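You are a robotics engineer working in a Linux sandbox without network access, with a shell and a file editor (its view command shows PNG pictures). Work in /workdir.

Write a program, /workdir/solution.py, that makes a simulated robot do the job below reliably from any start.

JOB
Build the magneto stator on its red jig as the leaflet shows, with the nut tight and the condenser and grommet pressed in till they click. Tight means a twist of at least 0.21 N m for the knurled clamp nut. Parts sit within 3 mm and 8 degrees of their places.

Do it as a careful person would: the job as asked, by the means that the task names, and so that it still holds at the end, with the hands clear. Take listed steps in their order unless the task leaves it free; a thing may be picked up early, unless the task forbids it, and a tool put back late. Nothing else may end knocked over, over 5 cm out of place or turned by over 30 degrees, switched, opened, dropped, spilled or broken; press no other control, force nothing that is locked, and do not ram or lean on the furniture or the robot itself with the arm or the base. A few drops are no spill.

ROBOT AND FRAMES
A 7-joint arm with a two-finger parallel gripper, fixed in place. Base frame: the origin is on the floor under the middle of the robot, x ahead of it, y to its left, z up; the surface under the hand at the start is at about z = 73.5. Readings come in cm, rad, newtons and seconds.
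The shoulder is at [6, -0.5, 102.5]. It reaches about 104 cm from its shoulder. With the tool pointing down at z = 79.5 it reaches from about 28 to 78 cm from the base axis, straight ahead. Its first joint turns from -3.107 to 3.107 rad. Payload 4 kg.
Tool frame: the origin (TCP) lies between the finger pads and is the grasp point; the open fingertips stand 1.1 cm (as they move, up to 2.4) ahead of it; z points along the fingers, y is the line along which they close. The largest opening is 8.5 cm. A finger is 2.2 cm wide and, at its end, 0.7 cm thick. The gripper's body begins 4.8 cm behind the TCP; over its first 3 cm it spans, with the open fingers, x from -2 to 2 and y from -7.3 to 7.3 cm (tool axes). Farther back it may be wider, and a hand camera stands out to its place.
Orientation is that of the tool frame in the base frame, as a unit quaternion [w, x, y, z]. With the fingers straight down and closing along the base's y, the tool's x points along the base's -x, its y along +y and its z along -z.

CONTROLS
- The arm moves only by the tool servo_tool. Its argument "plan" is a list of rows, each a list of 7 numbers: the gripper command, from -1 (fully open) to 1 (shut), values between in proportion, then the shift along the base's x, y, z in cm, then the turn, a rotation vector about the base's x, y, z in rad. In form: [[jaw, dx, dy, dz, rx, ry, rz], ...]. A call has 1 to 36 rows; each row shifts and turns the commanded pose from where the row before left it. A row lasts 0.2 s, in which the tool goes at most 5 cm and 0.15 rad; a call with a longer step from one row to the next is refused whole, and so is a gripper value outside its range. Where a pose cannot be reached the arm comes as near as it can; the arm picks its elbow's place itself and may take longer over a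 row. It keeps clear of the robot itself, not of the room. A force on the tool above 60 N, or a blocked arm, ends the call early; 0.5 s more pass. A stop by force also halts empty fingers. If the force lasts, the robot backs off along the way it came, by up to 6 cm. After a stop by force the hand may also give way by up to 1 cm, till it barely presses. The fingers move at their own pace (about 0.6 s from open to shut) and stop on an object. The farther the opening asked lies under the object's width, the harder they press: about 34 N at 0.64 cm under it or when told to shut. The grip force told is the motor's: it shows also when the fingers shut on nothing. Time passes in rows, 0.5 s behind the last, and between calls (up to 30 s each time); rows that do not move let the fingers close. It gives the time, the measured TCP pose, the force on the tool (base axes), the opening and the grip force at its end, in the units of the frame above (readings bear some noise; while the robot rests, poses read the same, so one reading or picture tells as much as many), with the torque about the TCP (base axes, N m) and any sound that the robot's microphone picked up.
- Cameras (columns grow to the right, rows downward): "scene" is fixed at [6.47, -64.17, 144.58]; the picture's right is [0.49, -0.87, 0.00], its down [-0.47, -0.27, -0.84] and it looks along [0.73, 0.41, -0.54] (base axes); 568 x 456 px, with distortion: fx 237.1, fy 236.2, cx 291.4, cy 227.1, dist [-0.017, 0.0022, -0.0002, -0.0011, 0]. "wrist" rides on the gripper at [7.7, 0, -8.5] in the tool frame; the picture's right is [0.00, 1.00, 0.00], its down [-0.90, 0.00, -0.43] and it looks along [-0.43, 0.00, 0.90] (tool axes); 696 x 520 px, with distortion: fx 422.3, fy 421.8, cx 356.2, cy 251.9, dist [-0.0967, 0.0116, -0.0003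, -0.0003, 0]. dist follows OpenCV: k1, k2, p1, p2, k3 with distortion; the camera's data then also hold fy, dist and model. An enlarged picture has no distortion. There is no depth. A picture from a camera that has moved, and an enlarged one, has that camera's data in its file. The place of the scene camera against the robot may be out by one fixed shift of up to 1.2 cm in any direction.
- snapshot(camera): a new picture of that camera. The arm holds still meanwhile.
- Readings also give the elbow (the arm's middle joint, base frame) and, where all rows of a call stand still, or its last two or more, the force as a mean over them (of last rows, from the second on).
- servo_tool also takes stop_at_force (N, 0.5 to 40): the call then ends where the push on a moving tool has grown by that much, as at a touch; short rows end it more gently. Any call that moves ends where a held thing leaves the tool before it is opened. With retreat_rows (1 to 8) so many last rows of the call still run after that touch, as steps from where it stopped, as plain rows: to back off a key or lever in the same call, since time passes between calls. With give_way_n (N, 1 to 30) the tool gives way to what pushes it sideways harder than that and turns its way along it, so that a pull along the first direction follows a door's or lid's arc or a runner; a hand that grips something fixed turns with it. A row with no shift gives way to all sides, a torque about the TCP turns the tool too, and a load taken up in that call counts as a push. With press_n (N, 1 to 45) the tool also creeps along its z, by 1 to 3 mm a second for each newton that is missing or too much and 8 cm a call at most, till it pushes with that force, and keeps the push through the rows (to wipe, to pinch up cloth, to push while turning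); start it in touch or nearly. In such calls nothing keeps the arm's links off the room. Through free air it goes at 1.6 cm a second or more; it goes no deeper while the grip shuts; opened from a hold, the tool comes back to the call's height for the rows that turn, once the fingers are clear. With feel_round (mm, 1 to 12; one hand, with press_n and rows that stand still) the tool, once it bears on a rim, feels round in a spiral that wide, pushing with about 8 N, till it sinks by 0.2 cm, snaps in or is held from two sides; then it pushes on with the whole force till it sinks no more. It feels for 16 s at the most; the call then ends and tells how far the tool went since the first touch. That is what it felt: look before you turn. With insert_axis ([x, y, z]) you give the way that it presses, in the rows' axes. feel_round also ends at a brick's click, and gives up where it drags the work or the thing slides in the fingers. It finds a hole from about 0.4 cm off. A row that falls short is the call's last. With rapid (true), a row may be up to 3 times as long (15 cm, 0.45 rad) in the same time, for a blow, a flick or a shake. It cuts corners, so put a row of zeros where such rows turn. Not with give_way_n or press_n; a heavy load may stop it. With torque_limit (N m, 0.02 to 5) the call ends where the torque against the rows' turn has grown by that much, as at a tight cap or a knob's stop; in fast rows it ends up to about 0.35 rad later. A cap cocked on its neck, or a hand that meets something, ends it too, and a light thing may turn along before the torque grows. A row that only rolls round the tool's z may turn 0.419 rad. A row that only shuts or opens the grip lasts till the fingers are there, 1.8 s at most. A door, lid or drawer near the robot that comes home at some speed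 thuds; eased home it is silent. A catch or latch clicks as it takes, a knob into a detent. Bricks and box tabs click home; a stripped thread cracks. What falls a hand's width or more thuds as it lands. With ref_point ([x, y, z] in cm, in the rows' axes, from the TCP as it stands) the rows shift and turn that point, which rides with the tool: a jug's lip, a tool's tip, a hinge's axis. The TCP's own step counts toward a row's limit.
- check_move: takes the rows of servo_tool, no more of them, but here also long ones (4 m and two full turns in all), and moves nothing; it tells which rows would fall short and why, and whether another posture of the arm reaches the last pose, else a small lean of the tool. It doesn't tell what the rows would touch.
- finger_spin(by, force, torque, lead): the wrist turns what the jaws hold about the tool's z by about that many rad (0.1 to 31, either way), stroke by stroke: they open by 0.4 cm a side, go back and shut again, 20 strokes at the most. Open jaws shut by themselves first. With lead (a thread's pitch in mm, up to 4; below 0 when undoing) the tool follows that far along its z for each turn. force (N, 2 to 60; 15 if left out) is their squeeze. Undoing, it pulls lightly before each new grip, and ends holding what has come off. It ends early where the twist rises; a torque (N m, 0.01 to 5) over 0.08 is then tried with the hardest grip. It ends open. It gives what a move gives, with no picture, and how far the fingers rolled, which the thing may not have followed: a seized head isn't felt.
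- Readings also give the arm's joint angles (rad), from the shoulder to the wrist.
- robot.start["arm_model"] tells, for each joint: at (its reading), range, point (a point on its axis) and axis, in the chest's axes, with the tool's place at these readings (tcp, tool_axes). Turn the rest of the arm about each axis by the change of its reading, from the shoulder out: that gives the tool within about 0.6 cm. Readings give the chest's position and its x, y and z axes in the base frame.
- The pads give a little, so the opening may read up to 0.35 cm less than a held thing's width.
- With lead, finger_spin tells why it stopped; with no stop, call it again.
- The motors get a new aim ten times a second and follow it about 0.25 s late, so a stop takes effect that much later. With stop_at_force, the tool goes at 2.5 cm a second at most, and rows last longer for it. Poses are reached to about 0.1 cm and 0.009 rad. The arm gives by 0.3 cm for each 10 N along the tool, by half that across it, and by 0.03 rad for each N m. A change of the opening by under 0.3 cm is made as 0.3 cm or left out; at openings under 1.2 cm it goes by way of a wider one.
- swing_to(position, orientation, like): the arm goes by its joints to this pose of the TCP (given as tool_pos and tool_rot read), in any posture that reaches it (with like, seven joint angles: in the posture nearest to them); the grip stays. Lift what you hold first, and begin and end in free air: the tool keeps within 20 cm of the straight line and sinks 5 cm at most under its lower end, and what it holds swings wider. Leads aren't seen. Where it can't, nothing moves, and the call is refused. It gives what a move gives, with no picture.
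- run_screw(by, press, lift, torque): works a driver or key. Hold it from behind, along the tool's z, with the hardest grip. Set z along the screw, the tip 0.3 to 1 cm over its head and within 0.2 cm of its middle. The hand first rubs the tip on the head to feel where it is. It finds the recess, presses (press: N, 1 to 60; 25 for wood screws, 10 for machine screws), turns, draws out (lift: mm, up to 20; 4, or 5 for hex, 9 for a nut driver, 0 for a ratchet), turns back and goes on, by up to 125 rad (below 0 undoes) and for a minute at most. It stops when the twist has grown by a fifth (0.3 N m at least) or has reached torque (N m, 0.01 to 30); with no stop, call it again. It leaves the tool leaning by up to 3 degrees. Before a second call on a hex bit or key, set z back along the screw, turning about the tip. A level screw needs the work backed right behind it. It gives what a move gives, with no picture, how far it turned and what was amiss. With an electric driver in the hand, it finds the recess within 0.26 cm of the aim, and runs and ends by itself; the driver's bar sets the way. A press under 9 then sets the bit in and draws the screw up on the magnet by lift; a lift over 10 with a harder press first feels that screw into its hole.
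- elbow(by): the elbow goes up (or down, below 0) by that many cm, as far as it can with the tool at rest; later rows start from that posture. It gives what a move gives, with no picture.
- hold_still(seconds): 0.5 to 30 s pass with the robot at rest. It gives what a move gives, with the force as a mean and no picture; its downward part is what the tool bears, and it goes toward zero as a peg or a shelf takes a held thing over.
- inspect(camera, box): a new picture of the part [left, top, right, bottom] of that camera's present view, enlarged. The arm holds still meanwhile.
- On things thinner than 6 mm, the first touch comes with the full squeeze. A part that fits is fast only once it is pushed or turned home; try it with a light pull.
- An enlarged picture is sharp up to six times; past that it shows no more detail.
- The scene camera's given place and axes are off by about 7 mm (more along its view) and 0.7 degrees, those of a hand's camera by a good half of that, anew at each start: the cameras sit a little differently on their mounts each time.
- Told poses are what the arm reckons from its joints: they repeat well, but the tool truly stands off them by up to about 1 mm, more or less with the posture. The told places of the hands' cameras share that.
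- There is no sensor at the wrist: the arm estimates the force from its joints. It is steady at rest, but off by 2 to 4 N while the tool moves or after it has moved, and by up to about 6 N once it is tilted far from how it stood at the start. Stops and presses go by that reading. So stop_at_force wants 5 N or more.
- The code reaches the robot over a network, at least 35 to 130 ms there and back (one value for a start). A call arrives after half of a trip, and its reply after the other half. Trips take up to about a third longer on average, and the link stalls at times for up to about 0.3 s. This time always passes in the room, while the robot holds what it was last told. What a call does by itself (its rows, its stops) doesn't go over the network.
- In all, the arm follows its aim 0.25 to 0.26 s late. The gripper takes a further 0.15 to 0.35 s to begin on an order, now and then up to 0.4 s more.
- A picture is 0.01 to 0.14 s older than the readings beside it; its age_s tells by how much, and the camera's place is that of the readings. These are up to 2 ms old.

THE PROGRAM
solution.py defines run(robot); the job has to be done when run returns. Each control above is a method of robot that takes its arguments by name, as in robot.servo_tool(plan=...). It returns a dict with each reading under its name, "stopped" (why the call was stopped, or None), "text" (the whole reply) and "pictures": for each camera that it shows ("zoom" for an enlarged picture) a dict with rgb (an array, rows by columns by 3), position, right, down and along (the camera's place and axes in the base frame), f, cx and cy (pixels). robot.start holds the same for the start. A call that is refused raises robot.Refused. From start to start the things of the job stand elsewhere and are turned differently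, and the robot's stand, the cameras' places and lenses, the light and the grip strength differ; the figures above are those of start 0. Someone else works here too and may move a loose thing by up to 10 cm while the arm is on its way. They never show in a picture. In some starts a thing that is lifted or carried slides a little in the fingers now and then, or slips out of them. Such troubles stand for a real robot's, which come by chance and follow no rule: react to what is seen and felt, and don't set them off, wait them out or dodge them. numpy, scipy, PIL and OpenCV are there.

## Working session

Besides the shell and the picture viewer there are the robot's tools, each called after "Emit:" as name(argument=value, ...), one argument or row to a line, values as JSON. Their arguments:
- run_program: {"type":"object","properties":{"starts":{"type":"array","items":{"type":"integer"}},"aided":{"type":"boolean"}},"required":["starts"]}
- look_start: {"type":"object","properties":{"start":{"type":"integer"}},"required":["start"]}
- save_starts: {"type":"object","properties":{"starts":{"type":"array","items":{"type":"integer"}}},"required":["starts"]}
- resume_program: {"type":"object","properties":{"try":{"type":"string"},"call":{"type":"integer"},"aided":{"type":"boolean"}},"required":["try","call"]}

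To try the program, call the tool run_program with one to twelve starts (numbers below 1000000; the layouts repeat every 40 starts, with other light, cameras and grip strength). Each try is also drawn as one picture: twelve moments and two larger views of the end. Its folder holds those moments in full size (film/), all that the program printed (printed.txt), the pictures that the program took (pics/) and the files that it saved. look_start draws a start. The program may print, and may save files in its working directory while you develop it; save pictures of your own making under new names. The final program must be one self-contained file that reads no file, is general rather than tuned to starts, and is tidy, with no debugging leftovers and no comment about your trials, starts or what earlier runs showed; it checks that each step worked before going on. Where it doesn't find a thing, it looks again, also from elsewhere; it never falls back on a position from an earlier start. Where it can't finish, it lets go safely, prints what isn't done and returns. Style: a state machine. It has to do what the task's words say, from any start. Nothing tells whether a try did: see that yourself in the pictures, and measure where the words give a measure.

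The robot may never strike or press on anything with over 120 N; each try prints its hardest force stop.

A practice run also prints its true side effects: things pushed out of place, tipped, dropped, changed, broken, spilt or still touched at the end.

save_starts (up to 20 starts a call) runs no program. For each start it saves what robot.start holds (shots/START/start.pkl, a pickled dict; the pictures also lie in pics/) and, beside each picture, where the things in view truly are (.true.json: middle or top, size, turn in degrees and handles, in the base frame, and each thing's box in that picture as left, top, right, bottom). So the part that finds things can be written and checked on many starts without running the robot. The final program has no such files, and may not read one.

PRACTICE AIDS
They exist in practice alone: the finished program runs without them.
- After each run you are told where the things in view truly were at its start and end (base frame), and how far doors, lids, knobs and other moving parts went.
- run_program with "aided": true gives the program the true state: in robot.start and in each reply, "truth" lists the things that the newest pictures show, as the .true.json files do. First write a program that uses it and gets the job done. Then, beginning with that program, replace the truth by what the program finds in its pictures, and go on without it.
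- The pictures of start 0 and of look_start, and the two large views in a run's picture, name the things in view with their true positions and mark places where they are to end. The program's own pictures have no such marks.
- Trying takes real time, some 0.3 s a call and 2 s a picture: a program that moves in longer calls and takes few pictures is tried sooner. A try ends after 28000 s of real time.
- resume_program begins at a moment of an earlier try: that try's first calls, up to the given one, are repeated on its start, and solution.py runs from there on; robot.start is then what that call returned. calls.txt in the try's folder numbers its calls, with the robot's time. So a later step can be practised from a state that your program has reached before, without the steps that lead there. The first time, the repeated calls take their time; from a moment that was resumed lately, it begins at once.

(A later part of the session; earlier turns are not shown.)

```bash
cd /workdir && cat src/50_find.py
```

```text
# ---------------------------------------------------------------- finding loose parts

# A colour is (warmth, tint, light): log ratios red to blue, green to both, and brightness, each
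# counted from the board's. Each stuff has a line through the colours it takes on in light and
# shade, and a spread round that line.
COLOURS = {
    'board': ([(0, 0, 0.25), (0, 0, -0.1), (-0.02, 0, -0.45), (0, 0, -0.9)], (0.045, 0.016, 0.15)),
    'table': ([(-0.76, -0.04, 0.05), (-0.74, -0.04, -0.35), (-0.68, -0.03, -0.9)], (0.055, 0.02, 0.15)),
    'beech': ([(0.1, -0.07, 0.05), (0.2, -0.07, -0.4), (0.35, -0.06, -1.0)], (0.1, 0.03, 0.2)),
    'alu': ([(-0.46, -0.05, 0.65), (-0.46, -0.05, 0.25), (-0.35, -0.04, 0)], (0.05, 0.02, 0.15)),
    'iron': ([(-0.5, -0.06, 0.2), (-0.5, -0.06, -0.3), (-0.3, -0.04, -0.9)], (0.07, 0.02, 0.2)),
    'steel': ([(-0.45, -0.05, 0.8), (-0.45, -0.05, 0.2), (-0.38, -0.04, -0.6)], (0.12, 0.025, 0.2)),
    'white': ([(-0.42, -0.04, 0.7), (-0.38, -0.04, 0.4), (-0.32, -0.03, -0.1)], (0.09, 0.025, 0.15)),
    'black': ([(-0.45, -0.05, -0.5), (-0.42, -0.05, -1.0), (-0.35, -0.05, -1.7)], (0.16, 0.035, 0.2)),
    'red': ([(0.25, -0.3, 0), (0.45, -0.35, -0.5), (0.5, -0.35, -1.1)], (0.2, 0.08, 0.25)),
    'copper': ([(0.1, -0.11, 0.2), (0.6, -0.15, -0.4), (0.6, -0.14, -1.2)], (0.3, 0.04, 0.25)),
    'blue': ([(-1.35, -0.1, 0.1), (-1.45, -0.11, -0.3), (-1.2, -0.11, -1.1)], (0.15, 0.04, 0.2)),
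    'green': ([(-0.62, 0.45, 0.1), (-0.66, 0.57, -0.3), (-0.5, 0.45, -1.1)], (0.1, 0.1, 0.2)),
    'yellow': ([(0.7, 0.32, 0.25), (0.9, 0.38, -0.1), (1.15, 0.45, -0.9)], (0.2, 0.08, 0.2)),
    'brass': ([(-0.2, 0.1, 0.7), (0.45, 0.2, 0.3), (0.55, 0.2, -0.3), (0.7, 0.25, -1.0)], (0.25, 0.07, 0.25))}
COLOURS['chrome'] = COLOURS['steel']
STUFFS = list(COLOURS)
# The most that a wrong colour counts against each stuff: chrome mirrors what lies round it.
DOUBTS = np.float32([0.5 if stuff == 'chrome' else 3 for stuff in STUFFS])
SHADES = [np.arange(-2.0, 1.9, 0.035), np.arange(-0.6, 0.9, 0.022), np.arange(-2.2, 1.1, 0.12)]


def colour_table():
    """Log odds of each stuff, against any odd colour, for each shade."""
    table = []
    for line, spread in COLOURS.values():
        knots = np.linspace(0, len(line) - 1, 10)
        bells = [np.exp(-0.5 * ((axis - np.interp(knots, range(len(line)), values)[:, None]) / s) ** 2) / s
                 for axis, values, s in zip(SHADES, np.transpose(line), spread)]
        table.append(np.log1p(np.einsum('ka,kb,kc->abc', *bells).ravel() / 4).astype(np.float16))
    return np.array(table)


ODDS = colour_table()
PART_ODDS = ODDS[STUFFS.index('alu'):].max(0)


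class Evidence:
    """A view's colours, at half size, weighed against the things known to be in it."""

    def __init__(self, view, board_colour):
        self.view = view
        rgb = cv2.GaussianBlur(view.rgb.astype(np.float32), (0, 0), 1.2)[::2, ::2]
        r, g, b = np.moveaxis(np.log(rgb + 8) - np.log(board_colour + 8), 2, 0)
        colour = np.stack([r - b, g - (r + b) / 2, (r + g + b) / 3], -1)
        colour[rgb.min(2) > 245] = COLOURS['white'][0][0]
        at = [np.round((c - axis[0]) / (axis[1] - axis[0])).astype(int)
              for c, axis in zip(np.moveaxis(colour, 2, 0), SHADES)]
        self.shade = np.ravel_multi_index(at, [len(axis) for axis in SHADES], mode='clip').astype(np.int32)
        self.known = np.maximum(self.odds('board'), self.odds('table'))
        self.open = np.pad(np.ones(np.subtract(self.shade.shape, 2), bool), 1)
        self.dismissed = np.zeros_like(self.open)

    def odds(self, stuff):
        return ODDS[STUFFS.index(stuff)][self.shade].astype(np.float32)

    def outline(self, pts, grow):
        """The pixels covered by the hull of these points, grown by that many cm."""
        mask = np.zeros(self.shade.shape, np.uint8)
        hull = cv2.convexHull(np.clip(self.view.pixels(pts) * 4, -1e5, 1e5).astype(np.int32))
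        cv2.fillConvexPoly(mask, hull, 1, shift=3)
        cv2.polylines(mask, [hull], True, 1, int(np.clip(grow * self.view.scale(pts.mean(0)), 1, 40)), shift=3)
        return mask > 0

    def explain(self, model, pose):
        """Notes that this thing accounts for its pixels."""
        for loft in model.lofts:
            verts = apply(pose, loft.verts.reshape(-1, 3))
            if model is CLUTTER:
                verts[:, 2] = verts[:, 2].min()
            mask = self.outline(verts, 0.2)
            if loft.stuff not in STUFFS or model is FINGER:
                self.open &= ~mask
            elif mask.any():
                odds = self.odds(loft.stuff)
                if model is not FIXTURES:
                    odds = np.maximum(odds, np.maximum(PART_ODDS[self.shade] - 0.3, 2))
                self.known[mask] = np.maximum(self.known, odds)[mask]

    def dismiss(self, blob):
        self.dismissed[(blob[:, 1] // 2).astype(int), (blob[:, 0] // 2).astype(int)] = True

    def gain(self, stuffs, uv):
        """How much better than the known things the numbered stuffs account for those pixels."""
        rows, columns = self.shade.shape
        at = np.clip(uv[..., 1] / 2 + 0.5, 0, rows - 1).astype(np.int32) * columns
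        at += np.clip(uv[..., 0] / 2 + 0.5, 0, columns - 1).astype(np.int32)
        odds = ODDS.ravel()[stuffs * ODDS.shape[1] + self.shade.ravel()[at]] - self.known.ravel()[at]
        return np.clip(odds, -DOUBTS[stuffs], 4) * self.open.ravel()[at]

    def blobs(self):
        """The pixels of each patch that the known things don't account for."""
        odd = self.known < np.maximum(PART_ODDS[self.shade] - 0.5, 1.2)
        odd = (odd & self.open & ~self.dismissed).astype(np.uint8)
        size = int(0.13 * self.view.scale(self.view.ground(self.view.size / 2, self.view.eye[2] - 28))) + 1
        odd = cv2.morphologyEx(odd, cv2.MORPH_OPEN, np.ones((size, size)))
        count, label = cv2.connectedComponents(cv2.morphologyEx(odd, cv2.MORPH_CLOSE, np.ones((size, size))))
        return [np.argwhere(label == k)[:, ::-1] * 2.0 for k in range(1, count)]


class Relief:
    """The height of the topmost surface at each place round the jig, in cells of 1 mm."""

    def __init__(self, jig, solids):
        self.corner = jig[:2, 3] - 60
        self.table = jig[2, 3] + TABLE_Z
        self.maps = {0: np.full((1200, 1200), self.table, np.float32)}
        for model, pose in solids:
            for loft in model.lofts:
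                self.add(loft, pose)
                if model is FIXTURES and loft is model.lofts[0]:
                    for hole in (jig @ RACK_HOLES)[:, :3, 3]:
                        cv2.circle(self.maps[0], tuple(map(int, self.cell(hole))), 4, hole[2], -1)

    def cell(self, pts):
        return np.clip((pts[..., :2] - self.corner) * 10 + 0.5, 0, 1199).astype(np.int32)

    def add(self, loft, pose):
        verts = apply(pose, loft.verts.reshape(-1, 3))
        low, high = self.cell(verts).min(0), self.cell(verts).max(0) + 1
        patch = self.maps[0][low[1]:high[1], low[0]:high[0]]
        mask = np.zeros(patch.shape, np.uint8)
        hull = cv2.convexHull((((verts[:, :2] - self.corner) * 10 - low) * 8).astype(np.int32))
        cv2.fillConvexPoly(mask, hull, 1, shift=3)
        x, y = (self.corner[k] + np.arange(low[k], high[k]) / 10 for k in (0, 1))
        top = np.full(patch.shape, verts[:, 2].max())
        for normal in loft.normals @ pose[:3, :3].T:
            if 0.2 < normal[2] < 0.99999:
                plane = (verts @ normal).max() - normal[0] * x - normal[1] * y[:, None]
                top = np.minimum(top, plane / normal[2])
        np.maximum(patch, top * mask, out=patch)

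    def at(self, pts, grow=0.0):
        """The greatest height within grow of each point."""
        if grow not in self.maps:
            size = (2 * round(grow * 10) + 1,) * 2
            shape = cv2.getStructuringElement(cv2.MORPH_ELLIPSE if grow < 1 else cv2.MORPH_RECT, size)
            self.maps[grow] = cv2.dilate(self.maps[0], shape)
        cell = self.cell(pts)
        return self.maps[grow][cell[..., 1], cell[..., 0]]

    def room(self, pts, grow=0.0):
        """How high each set of points keeps above everything."""
        return (pts[..., 2] - self.at(pts, grow)).min(-1)

    def level_round(self, point, radius):
        ring = np.mgrid[-1:1:25j, -1:1:25j].reshape(2, -1).T
        return np.ptp(self.at(point[:2] + ring[norm(ring) <= 1] * radius)) < 0.1


class Finder:
    """Tells which part shows in a patch of some views, and how it lies."""

    def __init__(self, evidence, relief, others):
        self.evidence, self.relief, self.others = evidence, relief, others
        self.views = [e.view for e in evidence]
        self.rng = np.random.default_rng(0)

    def colour_scores(self, model, turns, spots):
        """Sets the model down with each turn at each spot; returns its middles and their scores."""
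        pts, normals, areas, lofts = model.skin
        stuffs = np.array([STUFFS.index(loft.stuff) for loft in model.lofts])[lofts]
        back = turns.transpose(0, 2, 1).astype(np.float32)
        world = (pts - model.middle).astype(np.float32) @ back
        world[..., :2] += spots[:, None]
        middles = np.c_[spots, (self.relief.at(world) - world[..., 2]).max(1)]
        world[..., 2] += middles[:, 2:]
        scores = 0
        for evidence in self.evidence:
            toward = np.einsum('kij,kj->ki', back, unit(evidence.view.eye - middles))
            shown = np.maximum(toward @ normals.T, 0) * areas
            scores = scores + (evidence.gain(stuffs, evidence.view.pixels(world)) * shown).sum(1)
        return middles, scores

    def swarm(self, model, spots, down=None):
        """The pose that suits the colours best: lying with that axis down, or in any way."""
        count = 300 if down is not None else 900
        turns = Rotation.from_rotvec(self.rng.uniform(-PI, PI, (count, 1)) * EZ)
        if down is None:
            turns = Rotation.from_quat(self.rng.standard_normal((count, 4)))
            if model.radius > 4:
                turns = Rotation.from_rotvec(turns.as_rotvec() * (0.1, 0.1, 1.2))
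        else:
            turns = turns * Rotation.from_rotvec(turn_between(down, -EZ))
        spots = spots[self.rng.integers(len(spots), size=count)]
        free = EZ if down is not None else np.array([1, 1, 1]) * min(1, 2 / model.radius)
        for size in (1, 0.7, 0.45, 0.3, 0.18, 0.1, 0):
            middles, scores = self.colour_scores(model, turns.as_matrix(), spots)
            best = np.argsort(-scores)[:int(3 + count * size / 12)]
            pick = np.r_[best, best[self.rng.integers(len(best), size=count // 2)]]
            noise = self.rng.standard_normal((len(pick), 5)) * size
            noise[:len(best)] = 0
            turns = Rotation.from_rotvec(noise[:, :3] * free * 0.4) * turns[pick]
            spots = spots[pick] + noise[:, 3:] * (0.2 + 0.12 * model.radius)
        return frame(middles[best[0]], turns[0].as_rotvec()) @ frame(-model.middle), scores[best[0]]

    def colour_score(self, model, pose):
        """The area, in the mean of the views, times the log odds that the model gains there."""
        stuffs = np.array([STUFFS.index(loft.stuff) for loft in model.lofts])
        middle, back, total = apply(pose, model.middle), inv(pose), 0
        grid = np.mgrid[-1:1:48j, -1:1:48j].reshape(2, -1).T * model.radius * 1.15
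        for evidence in self.evidence:
            view = evidence.view
            uv = view.pixels(middle) + grid * view.scale(middle)
            depth, lofts = model.cast(apply(back, view.eye), view.rays(uv) @ back[:3, :3].T)
            met = np.isfinite(depth)
            total += evidence.gain(stuffs[lofts[met]], uv[met]).sum()
        return total * (model.radius * 2.3 / 47) ** 2 / len(self.evidence)

    def turn_plate(self, pose):
        """The plate's pose, turned so that its coloured dots lie on the pictures'."""
        turns = [pose @ rot_z(a) for a in np.arange(0, 2 * PI, 0.03)]
        votes = 0
        for dot in PLATE.model.lofts[-2:]:
            pts = np.array([apply(T, (dot.verts[0, ::4] + dot.middle) / 2) for T in turns])
            for e in self.evidence:
                votes += np.maximum(e.gain(STUFFS.index(dot.stuff), e.view.pixels(pts)), 0).sum(1)
        return turns[np.convolve(np.tile(votes, 3), np.hanning(7), 'same')[len(turns):-len(turns)].argmax()]

    def polish(self, kind, pose):
        """The part drawn onto the edges, with its score and the share of its edges that show."""
        model = kind.model
        fit = Fit(self.views, model, pose, 0.35 * max(1, model.radius / 3), self.others)
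        if kind is PLATE:
            fit = Fit(self.views, model, self.turn_plate(fit.pose), 0.4, self.others)
        part = Part(kind, fit.pose)
        floating = abs(self.relief.room(apply(fit.pose, model.skin[0])))
        askew = norm(turn_between(-fit.pose[2, :3], kind.rest_near(-fit.pose[2, :3])[0]))
        level = self.relief.level_round(part.middle, model.radius)
        part.support = fit.support
        part.score = self.colour_score(model, fit.pose) + fit.seen * (fit.support - 0.45) / len(self.views)
        part.score -= min(askew / 0.15, 1) * (2 if level else 0.7) + np.clip(5 * floating - 1, 0, 2)
        return part

    def other_ways(self, part):
        """The poses in which the part could lie on its spot, those whose edges show best."""
        model, options = part.kind.model, []
        slides = np.c_[np.mgrid[-0.3:0.31:0.1, -0.3:0.31:0.1, -0.1:0.11:0.1].reshape(3, -1).T, np.zeros((147, 3))]
        for down in [axis for axis, _ in part.kind.rests] + [LEANING] * part.kind.is_round:
            for spin in SPINS[:1 if part.kind.is_round and abs(down[2]) == 1 else None]:
                pose = frame(part.middle) @ spin @ frame(turn=turn_between(down, -EZ)) @ frame(-model.middle)
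                pose = moved(pose, -EZ * self.relief.room(apply(pose, model.skin[0])))
                steps = slides @ carried(frame(turn=turn_of(pose))).T
                sights = [(Edges(v, model, pose, 0.45 * v.scale(part.middle), ()), v) for v in self.views]
                votes = sum(e.votes(steps, 0.06 * v.scale(part.middle) + 0.5) / (e.weight.sum() + 1) for e, v in sights)
                options.append((votes.max(), stepped(pose, steps[votes.argmax()])))
        return [pose for _, pose in sorted(options, key=lambda option: -option[0])[:4]]

    def lay_flat(self, part):
        """Sets a part that lies nearly flat squarely on its surface, if its edges bear that out."""
        model = part.kind.model
        down = part.pose[:3, :3] @ part.kind.rest_near(-part.pose[2, :3])[0]
        if norm(turn_between(down, -EZ)) < 0.14 / max(1, model.radius / 2):
            pose = turned(part.pose, turn_between(down, -EZ), part.middle)
            low = apply(pose, model.corners)
            low = low[low[:, 2] < low[:, 2].min() + 0.02]
            drop = np.percentile(low[:, 2] - self.relief.at(low), 20)
            pose = moved(pose, -EZ * drop * (abs(drop) < 0.5))
            held = trust(pose, frame(part.middle), (0.15, 0.15, 0.005), (0.001, 0.001, 0.05))
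            fit = Fit(self.views, model, pose, 0.25, self.others, held)
            if fit.support > part.support - 0.25:
                part.pose = fit.pose

    def suspects(self, evidence, blob, area):
        """The kinds whose colours and size would suit a good part of the patch."""
        odds = ODDS[:, evidence.shade[(blob[:, 1] // 2).astype(int), (blob[:, 0] // 2).astype(int)]]
        likely = (odds > 1.5) & (odds > odds.max(0) - 2.5)
        likely[STUFFS.index('chrome')] |= likely[STUFFS.index('red')]
        shares = [likely[STUFFS.index(kind.body.stuff)].mean() for kind in KINDS]
        return [kind for kind, share in zip(KINDS, shares)
                if share > 0.06 and share * area > (0.3 if kind.is_wide else 0.08) * kind.model.radius ** 2]

    def identify(self, evidence, blob):
        """The part that shows in this patch of one of the views, with the kinds it might also be."""
        view = evidence.view
        uv = blob[self.rng.integers(len(blob), size=200)]
        uv += (blob.mean(0) - uv) * self.rng.random((200, 1))
        under = self.relief.at(view.ground(uv, self.relief.table + 1.5))
        spots = view.ground(uv, under[:, None] + self.rng.uniform(0.3, 1.4, (200, 1)))
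        area = len(blob) * (2 / view.scale(spots.mean(0))) ** 2
        free = [None] * (1 if self.relief.level_round(spots.mean(0), 2.5) else 2)
        guesses = [(kind, *self.swarm(kind.model, spots[:, :2], down))
                   for kind in self.suspects(evidence, blob, area)
                   for down in [axis for axis, _ in kind.rests] + free]
        guesses.sort(key=lambda guess: -guess[2])
        parts = [self.polish(kind, pose) for kind, pose, score in guesses[:8] if score > 0.5 * guesses[0][2]]
        if not parts:
            return None
        best = max(parts, key=lambda part: part.score)
        if best.kind in (NUT, PEG, TERMINAL, PICKUP, GROMMET, CONDENSER):
            for turn in HALF_TURNS[:1 if best.kind.is_round else 2]:
                parts.append(self.polish(best.kind, best.pose @ turned(np.eye(4), turn, best.kind.body.middle)))
        best = max(parts, key=lambda part: part.score)
        if not best.kind.is_wide and best.support < 0.8 and best.score > best.kind.model.radius ** 2:
            parts += [self.polish(best.kind, pose) for pose in self.other_ways(best)]
            parts += [self.polish(part.kind, part.pose) for part in sorted(parts, key=lambda part: -part.score)[:3]]
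        best = max(parts, key=lambda part: part.score)
        best.rivals, best.views = {guess[0] for guess in guesses}, len(self.views)
        return best


class Bench:
    """What is known of the bench: the fixed things, the seats and the loose parts."""

    def __init__(self, jig, views):
        self.jig = Part(Kind('jig', JIG, [], []), jig)
        self.seats, self.loose, self.lumps = leaflet_steps(self.jig), [], []
        self.leaflet = jig @ shift(19, -1, TABLE_Z)
        rack = Seat(Kind('rack', FIXTURES, [], []), self.jig, shift(), 0)
        self.rack = [Seat(PEG, rack, at, 1.25, 0.7, tilt=MOST_TILT) for at in RACK_HOLES]
        pts = apply(jig, [(x, y, BOARD_Z) for x in range(-10, 14) for y in range(-10, 11)
                          if max(abs(x), abs(y)) > 7])
        self.colour = np.median(np.vstack([
            sample(v.rgb, v.pixels(pts)[None])[0][v.clear(pts, [self.jig.solid, *v.fingers()], 0.3)]
            for v in views]), 0)

    def find_leaflet(self, views):
        held = trust(self.leaflet, self.leaflet, (1, 1.5, 0.01), (0.001, 0.001, 0.03))
        fits = [Fit(views, LEAFLET, self.leaflet @ shift(0, y), 2.0, held=held) for y in (-5, -2.5, 0, 2.5, 5)]
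        self.leaflet = max(fits, key=lambda fit: fit.support).pose

    def stopovers(self, kind):
        """The free holes of the rack, in which a peg can be stood up to be gripped anew."""
        return [hole for hole in self.rack if hole.kind is kind
                and all(norm(part.middle - hole.middle) > 1.5 for part in self.loose)]

    def standing(self, but=None):
        """The (model, pose) pairs of the board and all that is built on it."""
        parts = [self.jig] + [seat for seat in self.seats if seat.filled]
        return [(BOARD, self.jig.pose), (FIXTURES, self.jig.pose)] + [p.solid for p in parts if p is not but]

    def relief(self, but=None):
        """The heights of everything that the hand has to keep clear of."""
        loose = [part.solid for part in self.loose + self.lumps if part is not but]
        relief = Relief(self.jig.pose, self.standing() + loose +
                        [(CLUTTER, self.jig.pose), (LEAFLET_STAND, self.leaflet)])
        if but and but.kind.is_wide:
            for loft in but.kind.model.lofts:
                if loft is not but.kind.body:
                    relief.add(loft, but.pose)
        return relief

    def study(self, views, point, radius, afresh=True):
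        """Finds the loose parts that lie within the radius round the point; returns them."""
        def near(places):
            x, y, _ = np.moveaxis(apply(inv(self.leaflet), places), -1, 0)
            return (norm((places - point)[..., :2]) < radius) & ((x < 1) | (abs(y) > 23))

        if afresh:
            self.loose = [part for part in self.loose if not near(part.middle)]
        self.lumps = [lump for lump in self.lumps if not near(lump.middle)]
        known = self.standing()[1:] + [part.solid for part in self.loose]
        evidence = [Evidence(view, self.colour) for view in views]
        for e in evidence:
            for solid in known + [(LEAFLET, self.leaflet), (CLUTTER, self.jig.pose)] + e.view.fingers():
                e.explain(*solid)
        finder, found = Finder(evidence, Relief(self.jig.pose, self.standing()), known), []
        for e in evidence:
            for _ in range(20):
                blobs = [(blob, e.view.ground(blob, self.jig.pose[2, 3] + BOARD_Z + 0.5)) for blob in e.blobs()]
                blobs = [blob for blob, at in blobs if near(at).mean() > 0.25
                         and len(blob) * (2 / e.view.scale(at.mean(0))) ** 2 > 0.45]
                if not blobs:
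                    break
                blob = max(blobs, key=len)
                part = finder.identify(e, blob)
                if part and part.support > 0.5 and part.score > 2 * part.kind.model.radius ** 2:
                    finder.lay_flat(part)
                    self.loose = [p for p in self.loose if not part.takes_in(p.middle)] + [part]
                    found.append(part)
                    finder.others = finder.others + [part.solid]
                    for other in evidence:
                        other.explain(*part.solid)
                else:
                    e.dismiss(blob)
                    if part and part.score > 3:
                        self.lumps.append(part)
        return found

    def seated(self, views, seat):
        """The part as it shows in its seat or on the way into it, or None."""
        model, others = seat.kind.model, self.standing(seat)[2:]
        along = abs(seat.own_way)
        best = None
        for short in np.arange(0, seat.run, 0.5):
            pose = moved(seat.pose, -seat.way * short)
            held = trust(pose, pose @ frame(model.middle), 0.05 + 0.2 * along, (0.025, 0.025, 0.03))
            fit = Fit(views, model, pose, 0.4, others, held)
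            best = fit if best is None or fit.support > best.support + 0.05 else best
            if best.support > 0.8:
                break
        part = Part(seat.kind, best.pose)
        fits = seat.aside(part) < 0.25 and part.miss(seat.pose)[1] < 0.12 and seat.short(part) > -0.3
        return part if fits and best.support > 0.55 else None

    def refit(self, views, carrier, others):
        """Draws a part that carries seats onto the views. Once clamped, the core takes all along."""
        model, pose, others = carrier.kind.model, carrier.pose, others + self.standing(carrier)[2:]
        swing = 0.003 if carrier is self.jig else 0.015
        fit = Fit(views, model, pose, 0.3, others, trust(pose, pose, (0.06, 0.06, 0.01), (0.001, 0.001, swing)))
        if fit.support < 0.85:
            far = Fit(views, model, pose, 0.9, others, trust(pose, pose, (0.3, 0.3, 0.01), (0.001, 0.001, 4 * swing)))
            fit = far if far.support > fit.support + 0.1 else fit
        if fit.seen > 8 * len(views) and fit.support > 0.5:
            if carrier.kind is CORE and any(seat.locked for seat in self.seats):
                self.jig.pose = fit.pose @ inv(carrier.at)
            else:
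                carrier.pose = fit.pose
```

```bash
cd /workdir && cat src/60_plan.py
```

```text
# ---------------------------------------------------------------- planning grips and ways

NOTHING = np.zeros((0, 3))
DETOUR = 6


class Grip:
    """The tool's pose in the frame of the part that it holds, with the opening.

    Only a grip that is square to the part's faces will do for building it in.
    """

    def __init__(self, kind, at, width, square=True):
        self.kind, self.at, self.width, self.square = kind, at, width, square

    def part(self, tool):
        return Part(self.kind, tool @ inv(self.at))


def grips_round(pinch, angle):
    """Tool poses, in a part's frame, that hold two faces from this angle; and how poorly each does."""
    at, width, a, b = pinch
    faces = apply(rot_y(-angle), np.mgrid[-a:a:5j, 0:1, -b:b:9j].reshape(3, -1).T)
    aside, deep = np.meshgrid([0, 0.3, -0.3, 0.6, -0.6, 0.85, -0.85], np.arange(-0.3, 1.45, 0.1))
    aside, deep = aside.reshape(-1, 1), deep.reshape(-1, 1)
    cover = (np.clip((1.1 - abs(faces[:, 0] - aside)) / 0.15, 0, 1) *
             np.clip((deep - faces[:, 2]) / 0.1, 0, 1)).mean(1)
    costs = 3 * (1 - cover) ** 2 + 0.2 * abs(aside[:, 0]) + 0.8 * aside[:, 0] ** 4 + 0.3 * abs(deep[:, 0] - faces[:, 2].max() - 0.2)
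    good = np.flatnonzero(cover > 0.22)
    return np.array([at @ rot_y(angle) @ shift(aside[k, 0], 0, deep[k, 0] - tip(width)) for k in good]), costs[good]


class Planner:
    """Chooses grips, places and ways that keep the hand clear of all that is known."""

    def __init__(self, arm, bench, target=None):
        self.arm, self.bench, self.relief = arm, bench, bench.relief(target)

    def stand_costs(self, tools, width, play, caution=1.0):
        """What it costs to have the hand at each of some poses that lie close together."""
        first = tools[0]
        if not (self.arm.reaches(first) and self.arm.reaches(moved(first, 6 * EZ))):
            return np.full(len(tools), np.inf)
        body = HAND_BODY @ first[:3, :3].T
        body = body[body[:, 2] + first[2, 3] < self.relief.at(body + first[:3, 3], 2.5) + 3]
        pts = finger_points(round(width, 1), play) @ first[:3, :3].T + tools[:, None, :3, 3]
        free = self.relief.room(pts, 0.1) > 0.1
        if len(body):
            free &= self.relief.room(body + tools[:, None, :3, 3], 0.9) > 0.6
        cramped = sum(self.relief.room(pts, grow) < high for grow, high in ((0.1, 0.18), (0.2, 0.1), (0.4, 0.1)))
        return np.where(free, 0.35 * caution * cramped, np.inf)

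    def handiest(self, tools):
        """Of some poses for the empty hand, the one that is the easiest to take."""
        return min(tools, key=lambda T: min(self.stand_costs(T[None], self.arm.asked, 0)[0], 9) +
                   20 * (not self.arm.reaches(T)) + 0.2 * self.arm.effort(T) + 0.3 * self.arm.awkward(T))

    def seat_poses(self, seat, grip):
        """The poses in which a part that is held so may go into its seat."""
        turns = [spin @ same for spin in (SPINS if seat.kind.is_round else SPINS[:1]) for same in seat.kind.same]
        return [pose for pose in (seat.pose @ T for T in turns) if tilt_of(pose @ grip) < seat.tilt]

    def seat_costs(self, seat, pose, grips, width, play=0.3, leeway=0.0):
        pose = moved(pose, EZ * leeway)
        tools = moved(pose, -seat.way * seat.spare) @ grips
        costs = self.stand_costs(tools, width, play, 0.4) + 0.8 * tilt_of(tools[0]) / max(seat.tilt, 0.2)
        if seat.kind is NUT:
            costs += np.where(norm((tools[:, :3, 3] - seat.middle)[:, :2]) > 0.15, np.inf, 0)
        if seat.kind in COILS:
            costs += 0 if abs(tools[0, :3, 1] @ seat.way) < 0.3 else np.inf
            costs += self.stand_costs(moved(pose, -seat.way * seat.run) @ grips, width, 0, 0.2)
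        return costs + 0.3 * self.arm.awkward(tools[0])

    def rests(self, kind, grips, width):
        """For each way of setting the part down from these grips: its turn, the flips left, drops and costs."""
        tool = grips[0, :3, :3]
        for axis, flips in kind.ways_to_lie(tool[:, 2]):
            if abs(axis @ tool[:, 1]) < 0.5 and axis @ tool[:, 2] > np.cos(MOST_TILT):
                floor = (kind.model.corners @ axis).max() - grips[:, :3, 3] @ axis
                drops = np.maximum((finger_points(round(width, 1), 0.45) @ (axis @ tool)).max() + 0.15 - floor, 0)
                fits = drops < (0.9 if flips else {PEG: 0.01, GROMMET: 0.45, CONDENSER: 0.2}.get(kind, 0.9))
                fits &= kind is not PEG or flips > 0 or axis @ tool[:, 2] > 0.95
                fits &= (HAND_BODY @ (axis @ tool)).max() + 0.7 < floor + drops
                costs = DETOUR * (flips + 1) + 2.5 * drops + 2 * (1 - axis @ tool[:, 2])
                yield frame(turn=turn_between(axis, -EZ)), flips, drops, np.where(fits, costs, np.inf)

    def use_costs(self, seat, kind, grips, width):
        """What each grip costs once the part is up: in its seat, or else at a stop on the way there."""
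        costs = [np.full(len(grips), np.inf)] + [rest[3] for rest in self.rests(kind, grips, width)]
        if seat:
            costs += [self.seat_costs(seat, pose, grips, width) for pose in self.seat_poses(seat, grips[0])]
        for hole in self.bench.stopovers(kind)[::2] if tilt_of(grips[0]) > 0.2 else ():
            costs += [self.seat_costs(hole, pose, grips, width) + DETOUR for pose in self.seat_poses(hole, grips[0])[::2]]
        return np.min(costs, 0)

    def pick(self, part, seat, shunned=(), least=np.inf):
        """The best grip on the part, if one costs under least, and the play to give the fingers."""
        kind, options, tables = part.kind, [], {}
        level = np.arctan2(part.pose[2, 1], part.pose[2, 0])
        for n, (at, width, _, _) in enumerate(kind.pinches):
            for spin in SPINS if kind.is_round or kind.is_wide else SPINS[::12]:
                spin = rot_z(level * kind.is_round) @ spin
                spin = spin if kind.is_round or kind.is_wide else at @ spin @ inv(at)
                slope = abs((part.pose @ spin @ at)[2, 1])
                for angle in np.arange(72 if slope < 0.5 else 0):
                    tool = part.pose @ spin @ at @ rot_y(angle * PI / 36)
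                    if tilt_of(tool) < MOST_TILT and self.arm.reaches(moved(tool, -2 * tool[:3, 2])):
                        cost = slope + 0.5 * tilt_of(tool) + 0.08 * self.arm.effort(tool)
                        cost += 2 * sum(gap(tool, T)[1] < 0.4 for T in shunned if gap(tool, T)[0] < 4)
                        options.append((cost + 0.3 * self.arm.awkward(tool), n, angle, spin))
        best = None
        for cost, n, angle, spin in sorted(options, key=lambda option: option[0]):
            if cost > least:
                break
            width, key = kind.pinches[n][1], (n, angle, kind.is_round or spin.tobytes())
            if (n, angle) not in tables:
                tables[n, angle] = grips_round(kind.pinches[n], angle * PI / 36)
            grips, costs = tables[n, angle]
            if key not in tables:
                tables[key] = self.use_costs(seat, kind, spin @ grips, width)
            costs = cost + costs + tables[key]
            grips, costs = spin @ grips[costs < least], costs[costs < least]
            for play, extra in ((0.55, 0), (0.25, 0.7)) if len(grips) else ():
                total = costs + extra + self.stand_costs(part.pose @ grips, width, play)
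                if total.min() < least:
                    best, least = (Grip(kind, grips[total.argmin()], width), play), total.min()
        return best

    def clutch(self, part, shunned=()):
        """Any hold that has room and is good enough to move the part, square to its faces or not."""
        pts, options = apply(part.pose, part.kind.model.corners), []
        slides = np.array([shift(x, 0, z) for x in (0, 0.3, -0.3, 0.6, -0.6) for z in (0.3, 0.15, 0)])
        for yaw, lean, heel in product(np.arange(36) * PI / 18, np.arange(-5, 6) * 0.15, (0, 0.22, -0.22)):
            T = upright(part.middle, yaw) @ rot_x(heel) @ rot_y(lean)
            own = apply(inv(T), pts)
            a, b = (own[side > side.max() - 0.1] for side in (own[:, 1], -own[:, 1]))
            width, deep = np.ptp(own[:, 1]), max(a[:, 2].min(), b[:, 2].min(), -0.4) + 0.1
            skew = norm(np.maximum(np.maximum(a.min(0) - b.max(0), b.min(0) - a.max(0)), 0)[::2]) / width
            if skew < 0.45:
                middle = (a.mean(0) + b.mean(0)) / 2
                tools = T @ shift(middle[0], middle[1], deep - tip(width)) @ slides
                costs = self.stand_costs(tools, width, 0.2) + np.repeat([0, 0.2, 0.2, 0.6, 0.6], 3)
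                costs += np.tile([0, 0.3, 0.8], 5) + 4 * skew + tilt_of(T) + 2 * abs(heel)
                tool = tools[costs.argmin()]
                again = sum(gap(tool, U)[1] < 0.3 and gap(tool, U)[0] < 4 for U in shunned)
                options.append((costs.min() + 2 * again + 0.08 * self.arm.effort(tool), tool, width))
        cost, tool, width = min(options, key=lambda option: option[0])
        return (Grip(part.kind, inv(part.pose) @ tool, width, False), 0.2) if cost < np.inf else None

    def entry(self, seats, grip):
        """The seat that the held part can best go into as it is held, and its pose in there."""
        options = [(self.seat_costs(seat, pose, grip.at[None], grip.width)[0] +
                    0.08 * self.arm.effort(pose @ grip.at), seat, pose)
                   for seat in seats if seat.kind is grip.kind and grip.square for pose in self.seat_poses(seat, grip.at)]
        options = [option for option in options if option[0] < np.inf]
        return min(options, key=lambda option: option[0])[1:] if options else None

    def free_spots(self, radius):
        """Level places with that much room round them, well apart, each with its cost."""
        spots = apply(self.bench.jig.pose, np.mgrid[-24:13:2, -28:29:2, 0:1].reshape(3, -1).T)
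        spots[:, 2] = self.relief.at(spots)
        costs = 0.02 * norm(spots - self.arm.pose[:3, 3])
        costs += 0.08 * abs(norm((spots - self.arm.shoulder)[:, :2]) - 54)
        costs += sum(self.relief.at(spots, grow) > spots[:, 2] + 0.1 for grow in (4, 7))
        chosen = []
        for k in np.argsort(costs):
            if (len(chosen) < 16 and spots[k, 2] < self.relief.table + 1.1 and self.relief.level_round(spots[k], radius)
                    and all(norm(spots[k] - spot) > 5 for _, spot in chosen)):
                chosen.append((costs[k], spots[k]))
        return chosen

    def rest_pose(self, grip, seat):
        """A pose in which to let the held part go, such that it can be taken on from there, and its drop."""
        kind, options = grip.kind, []
        spots = self.free_spots(kind.model.radius + 2)
        for turn, flips, (drop,), (cost,) in self.rests(kind, grip.at[None], grip.width):
            lying = turn @ frame(-kind.model.middle)
            lying = moved(lying, -EZ * apply(lying, kind.model.corners)[:, 2].min())
            for (extra, spot), spin in product(spots, SPINS[::2]):
                pose, outward = moved(spin @ lying, spot), unit((spot - self.arm.shoulder)[:2])
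                T = moved(pose, EZ * drop) @ grip.at
                extra += self.stand_costs(T[None], grip.width, 0.45)[0] + abs(pose[:2, 2] @ outward)
                if extra < np.inf:
                    extra += 0.1 * self.arm.effort(T) + 0.3 * self.arm.awkward(T)
                    options.append((min(cost, 30 + drop) + extra, flips, pose, drop))
        tried = []
        for _, flips, pose, drop in sorted(options, key=lambda option: option[0]):
            if len(tried) < 30 and all(gap(pose, T)[0] > 7 or gap(pose, T)[1] > 0.6 for T, _ in tried):
                tried.append((pose, drop))
                if not seat or self.pick(Part(kind, pose), seat, least=DETOUR * (flips + 1) - 0.3):
                    return pose, drop
        return tried[0] if tried else None

    def clear(self, poses, load, width):
        """Whether hand and load keep well clear all along these poses."""
        pts = np.vstack([HAND_BODY, finger_points(round(width, 1), 0.3)[::3], load])
        return all(self.relief.room(at, 2.5) > 0.9 and at[:, 2].min() > self.relief.table + 4.4
                   for at in (apply(T, pts) for T in poses))

    def route(self, goal, load=NOTHING):
        """Poses that lead up, across and down to the goal, clear of everything; or None."""
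        start, roll = self.arm.aim, self.arm.roll
        middle = (start[:3, 3] + goal[:3, 3]) / 2
        inward = unit((self.arm.shoulder - middle) * (1, 1, 0))
        width = max(self.arm.width, self.arm.asked)
        for back in (None, 4, 12):
            low, high = sorted([start[2, 3], goal[2, 3]])
            for z in [*(high + np.array([0, 2, 4, 6.5, 10, 14, 19])), *np.arange(low, high, 1.5)[::-1]]:
                stops = [moved(T, EZ * max(z - T[2, 3], 0)) for T in (start, goal)]
                if back:
                    yaw = yaw_and_lean(self.arm.between(start, roll, goal)[0](0.5))[0]
                    stops.insert(1, upright(np.r_[(middle + back * inward)[:2], z], yaw))
                across = self.arm.path(stops[1:], (stops[0], roll))
                if all(self.arm.passes(T) for T in across) and self.clear([stops[0], *across], load, width):
                    return self.arm.path([T for T, U in zip([*stops, goal], [start, *stops]) if max(gap(T, U)) > 0.005])
        return None

    def outlooks(self, eyes, point, distance):
        """Tool poses from which the point shows, the handiest first."""
        bearing = np.arctan2(*(point - self.arm.shoulder)[1::-1])
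        options = []
        for yaw in bearing + 0.3 + np.arange(12) * PI / 6:
            for slant in (0.3, 0.55, 0.8, 1.0):
                for side in (-0.25, 0, 0.25):
                    T = eyes.viewpoint(point, yaw, distance, slant, side)
                    cost = 0.03 * gap(T, self.arm.pose)[0] + 2 * abs(slant - 0.52) + 0.5 * abs(side)
                    if self.arm.reaches(T):
                        options.append((cost + 0.35 * self.arm.effort(T) + 0.3 * self.arm.awkward(T), T))
        ranked = []
        for cost, T in options:
            way = unit((T @ eyes.mount)[:3, 3] - point)
            hidden = self.relief.room(point + way * np.arange(2.2, 15, 0.3)[:, None], 0.4) < 0.3
            if self.clear([T], NOTHING, OPEN):
                ranked.append((cost + 3 * hidden, T, way))
        return ranked
```

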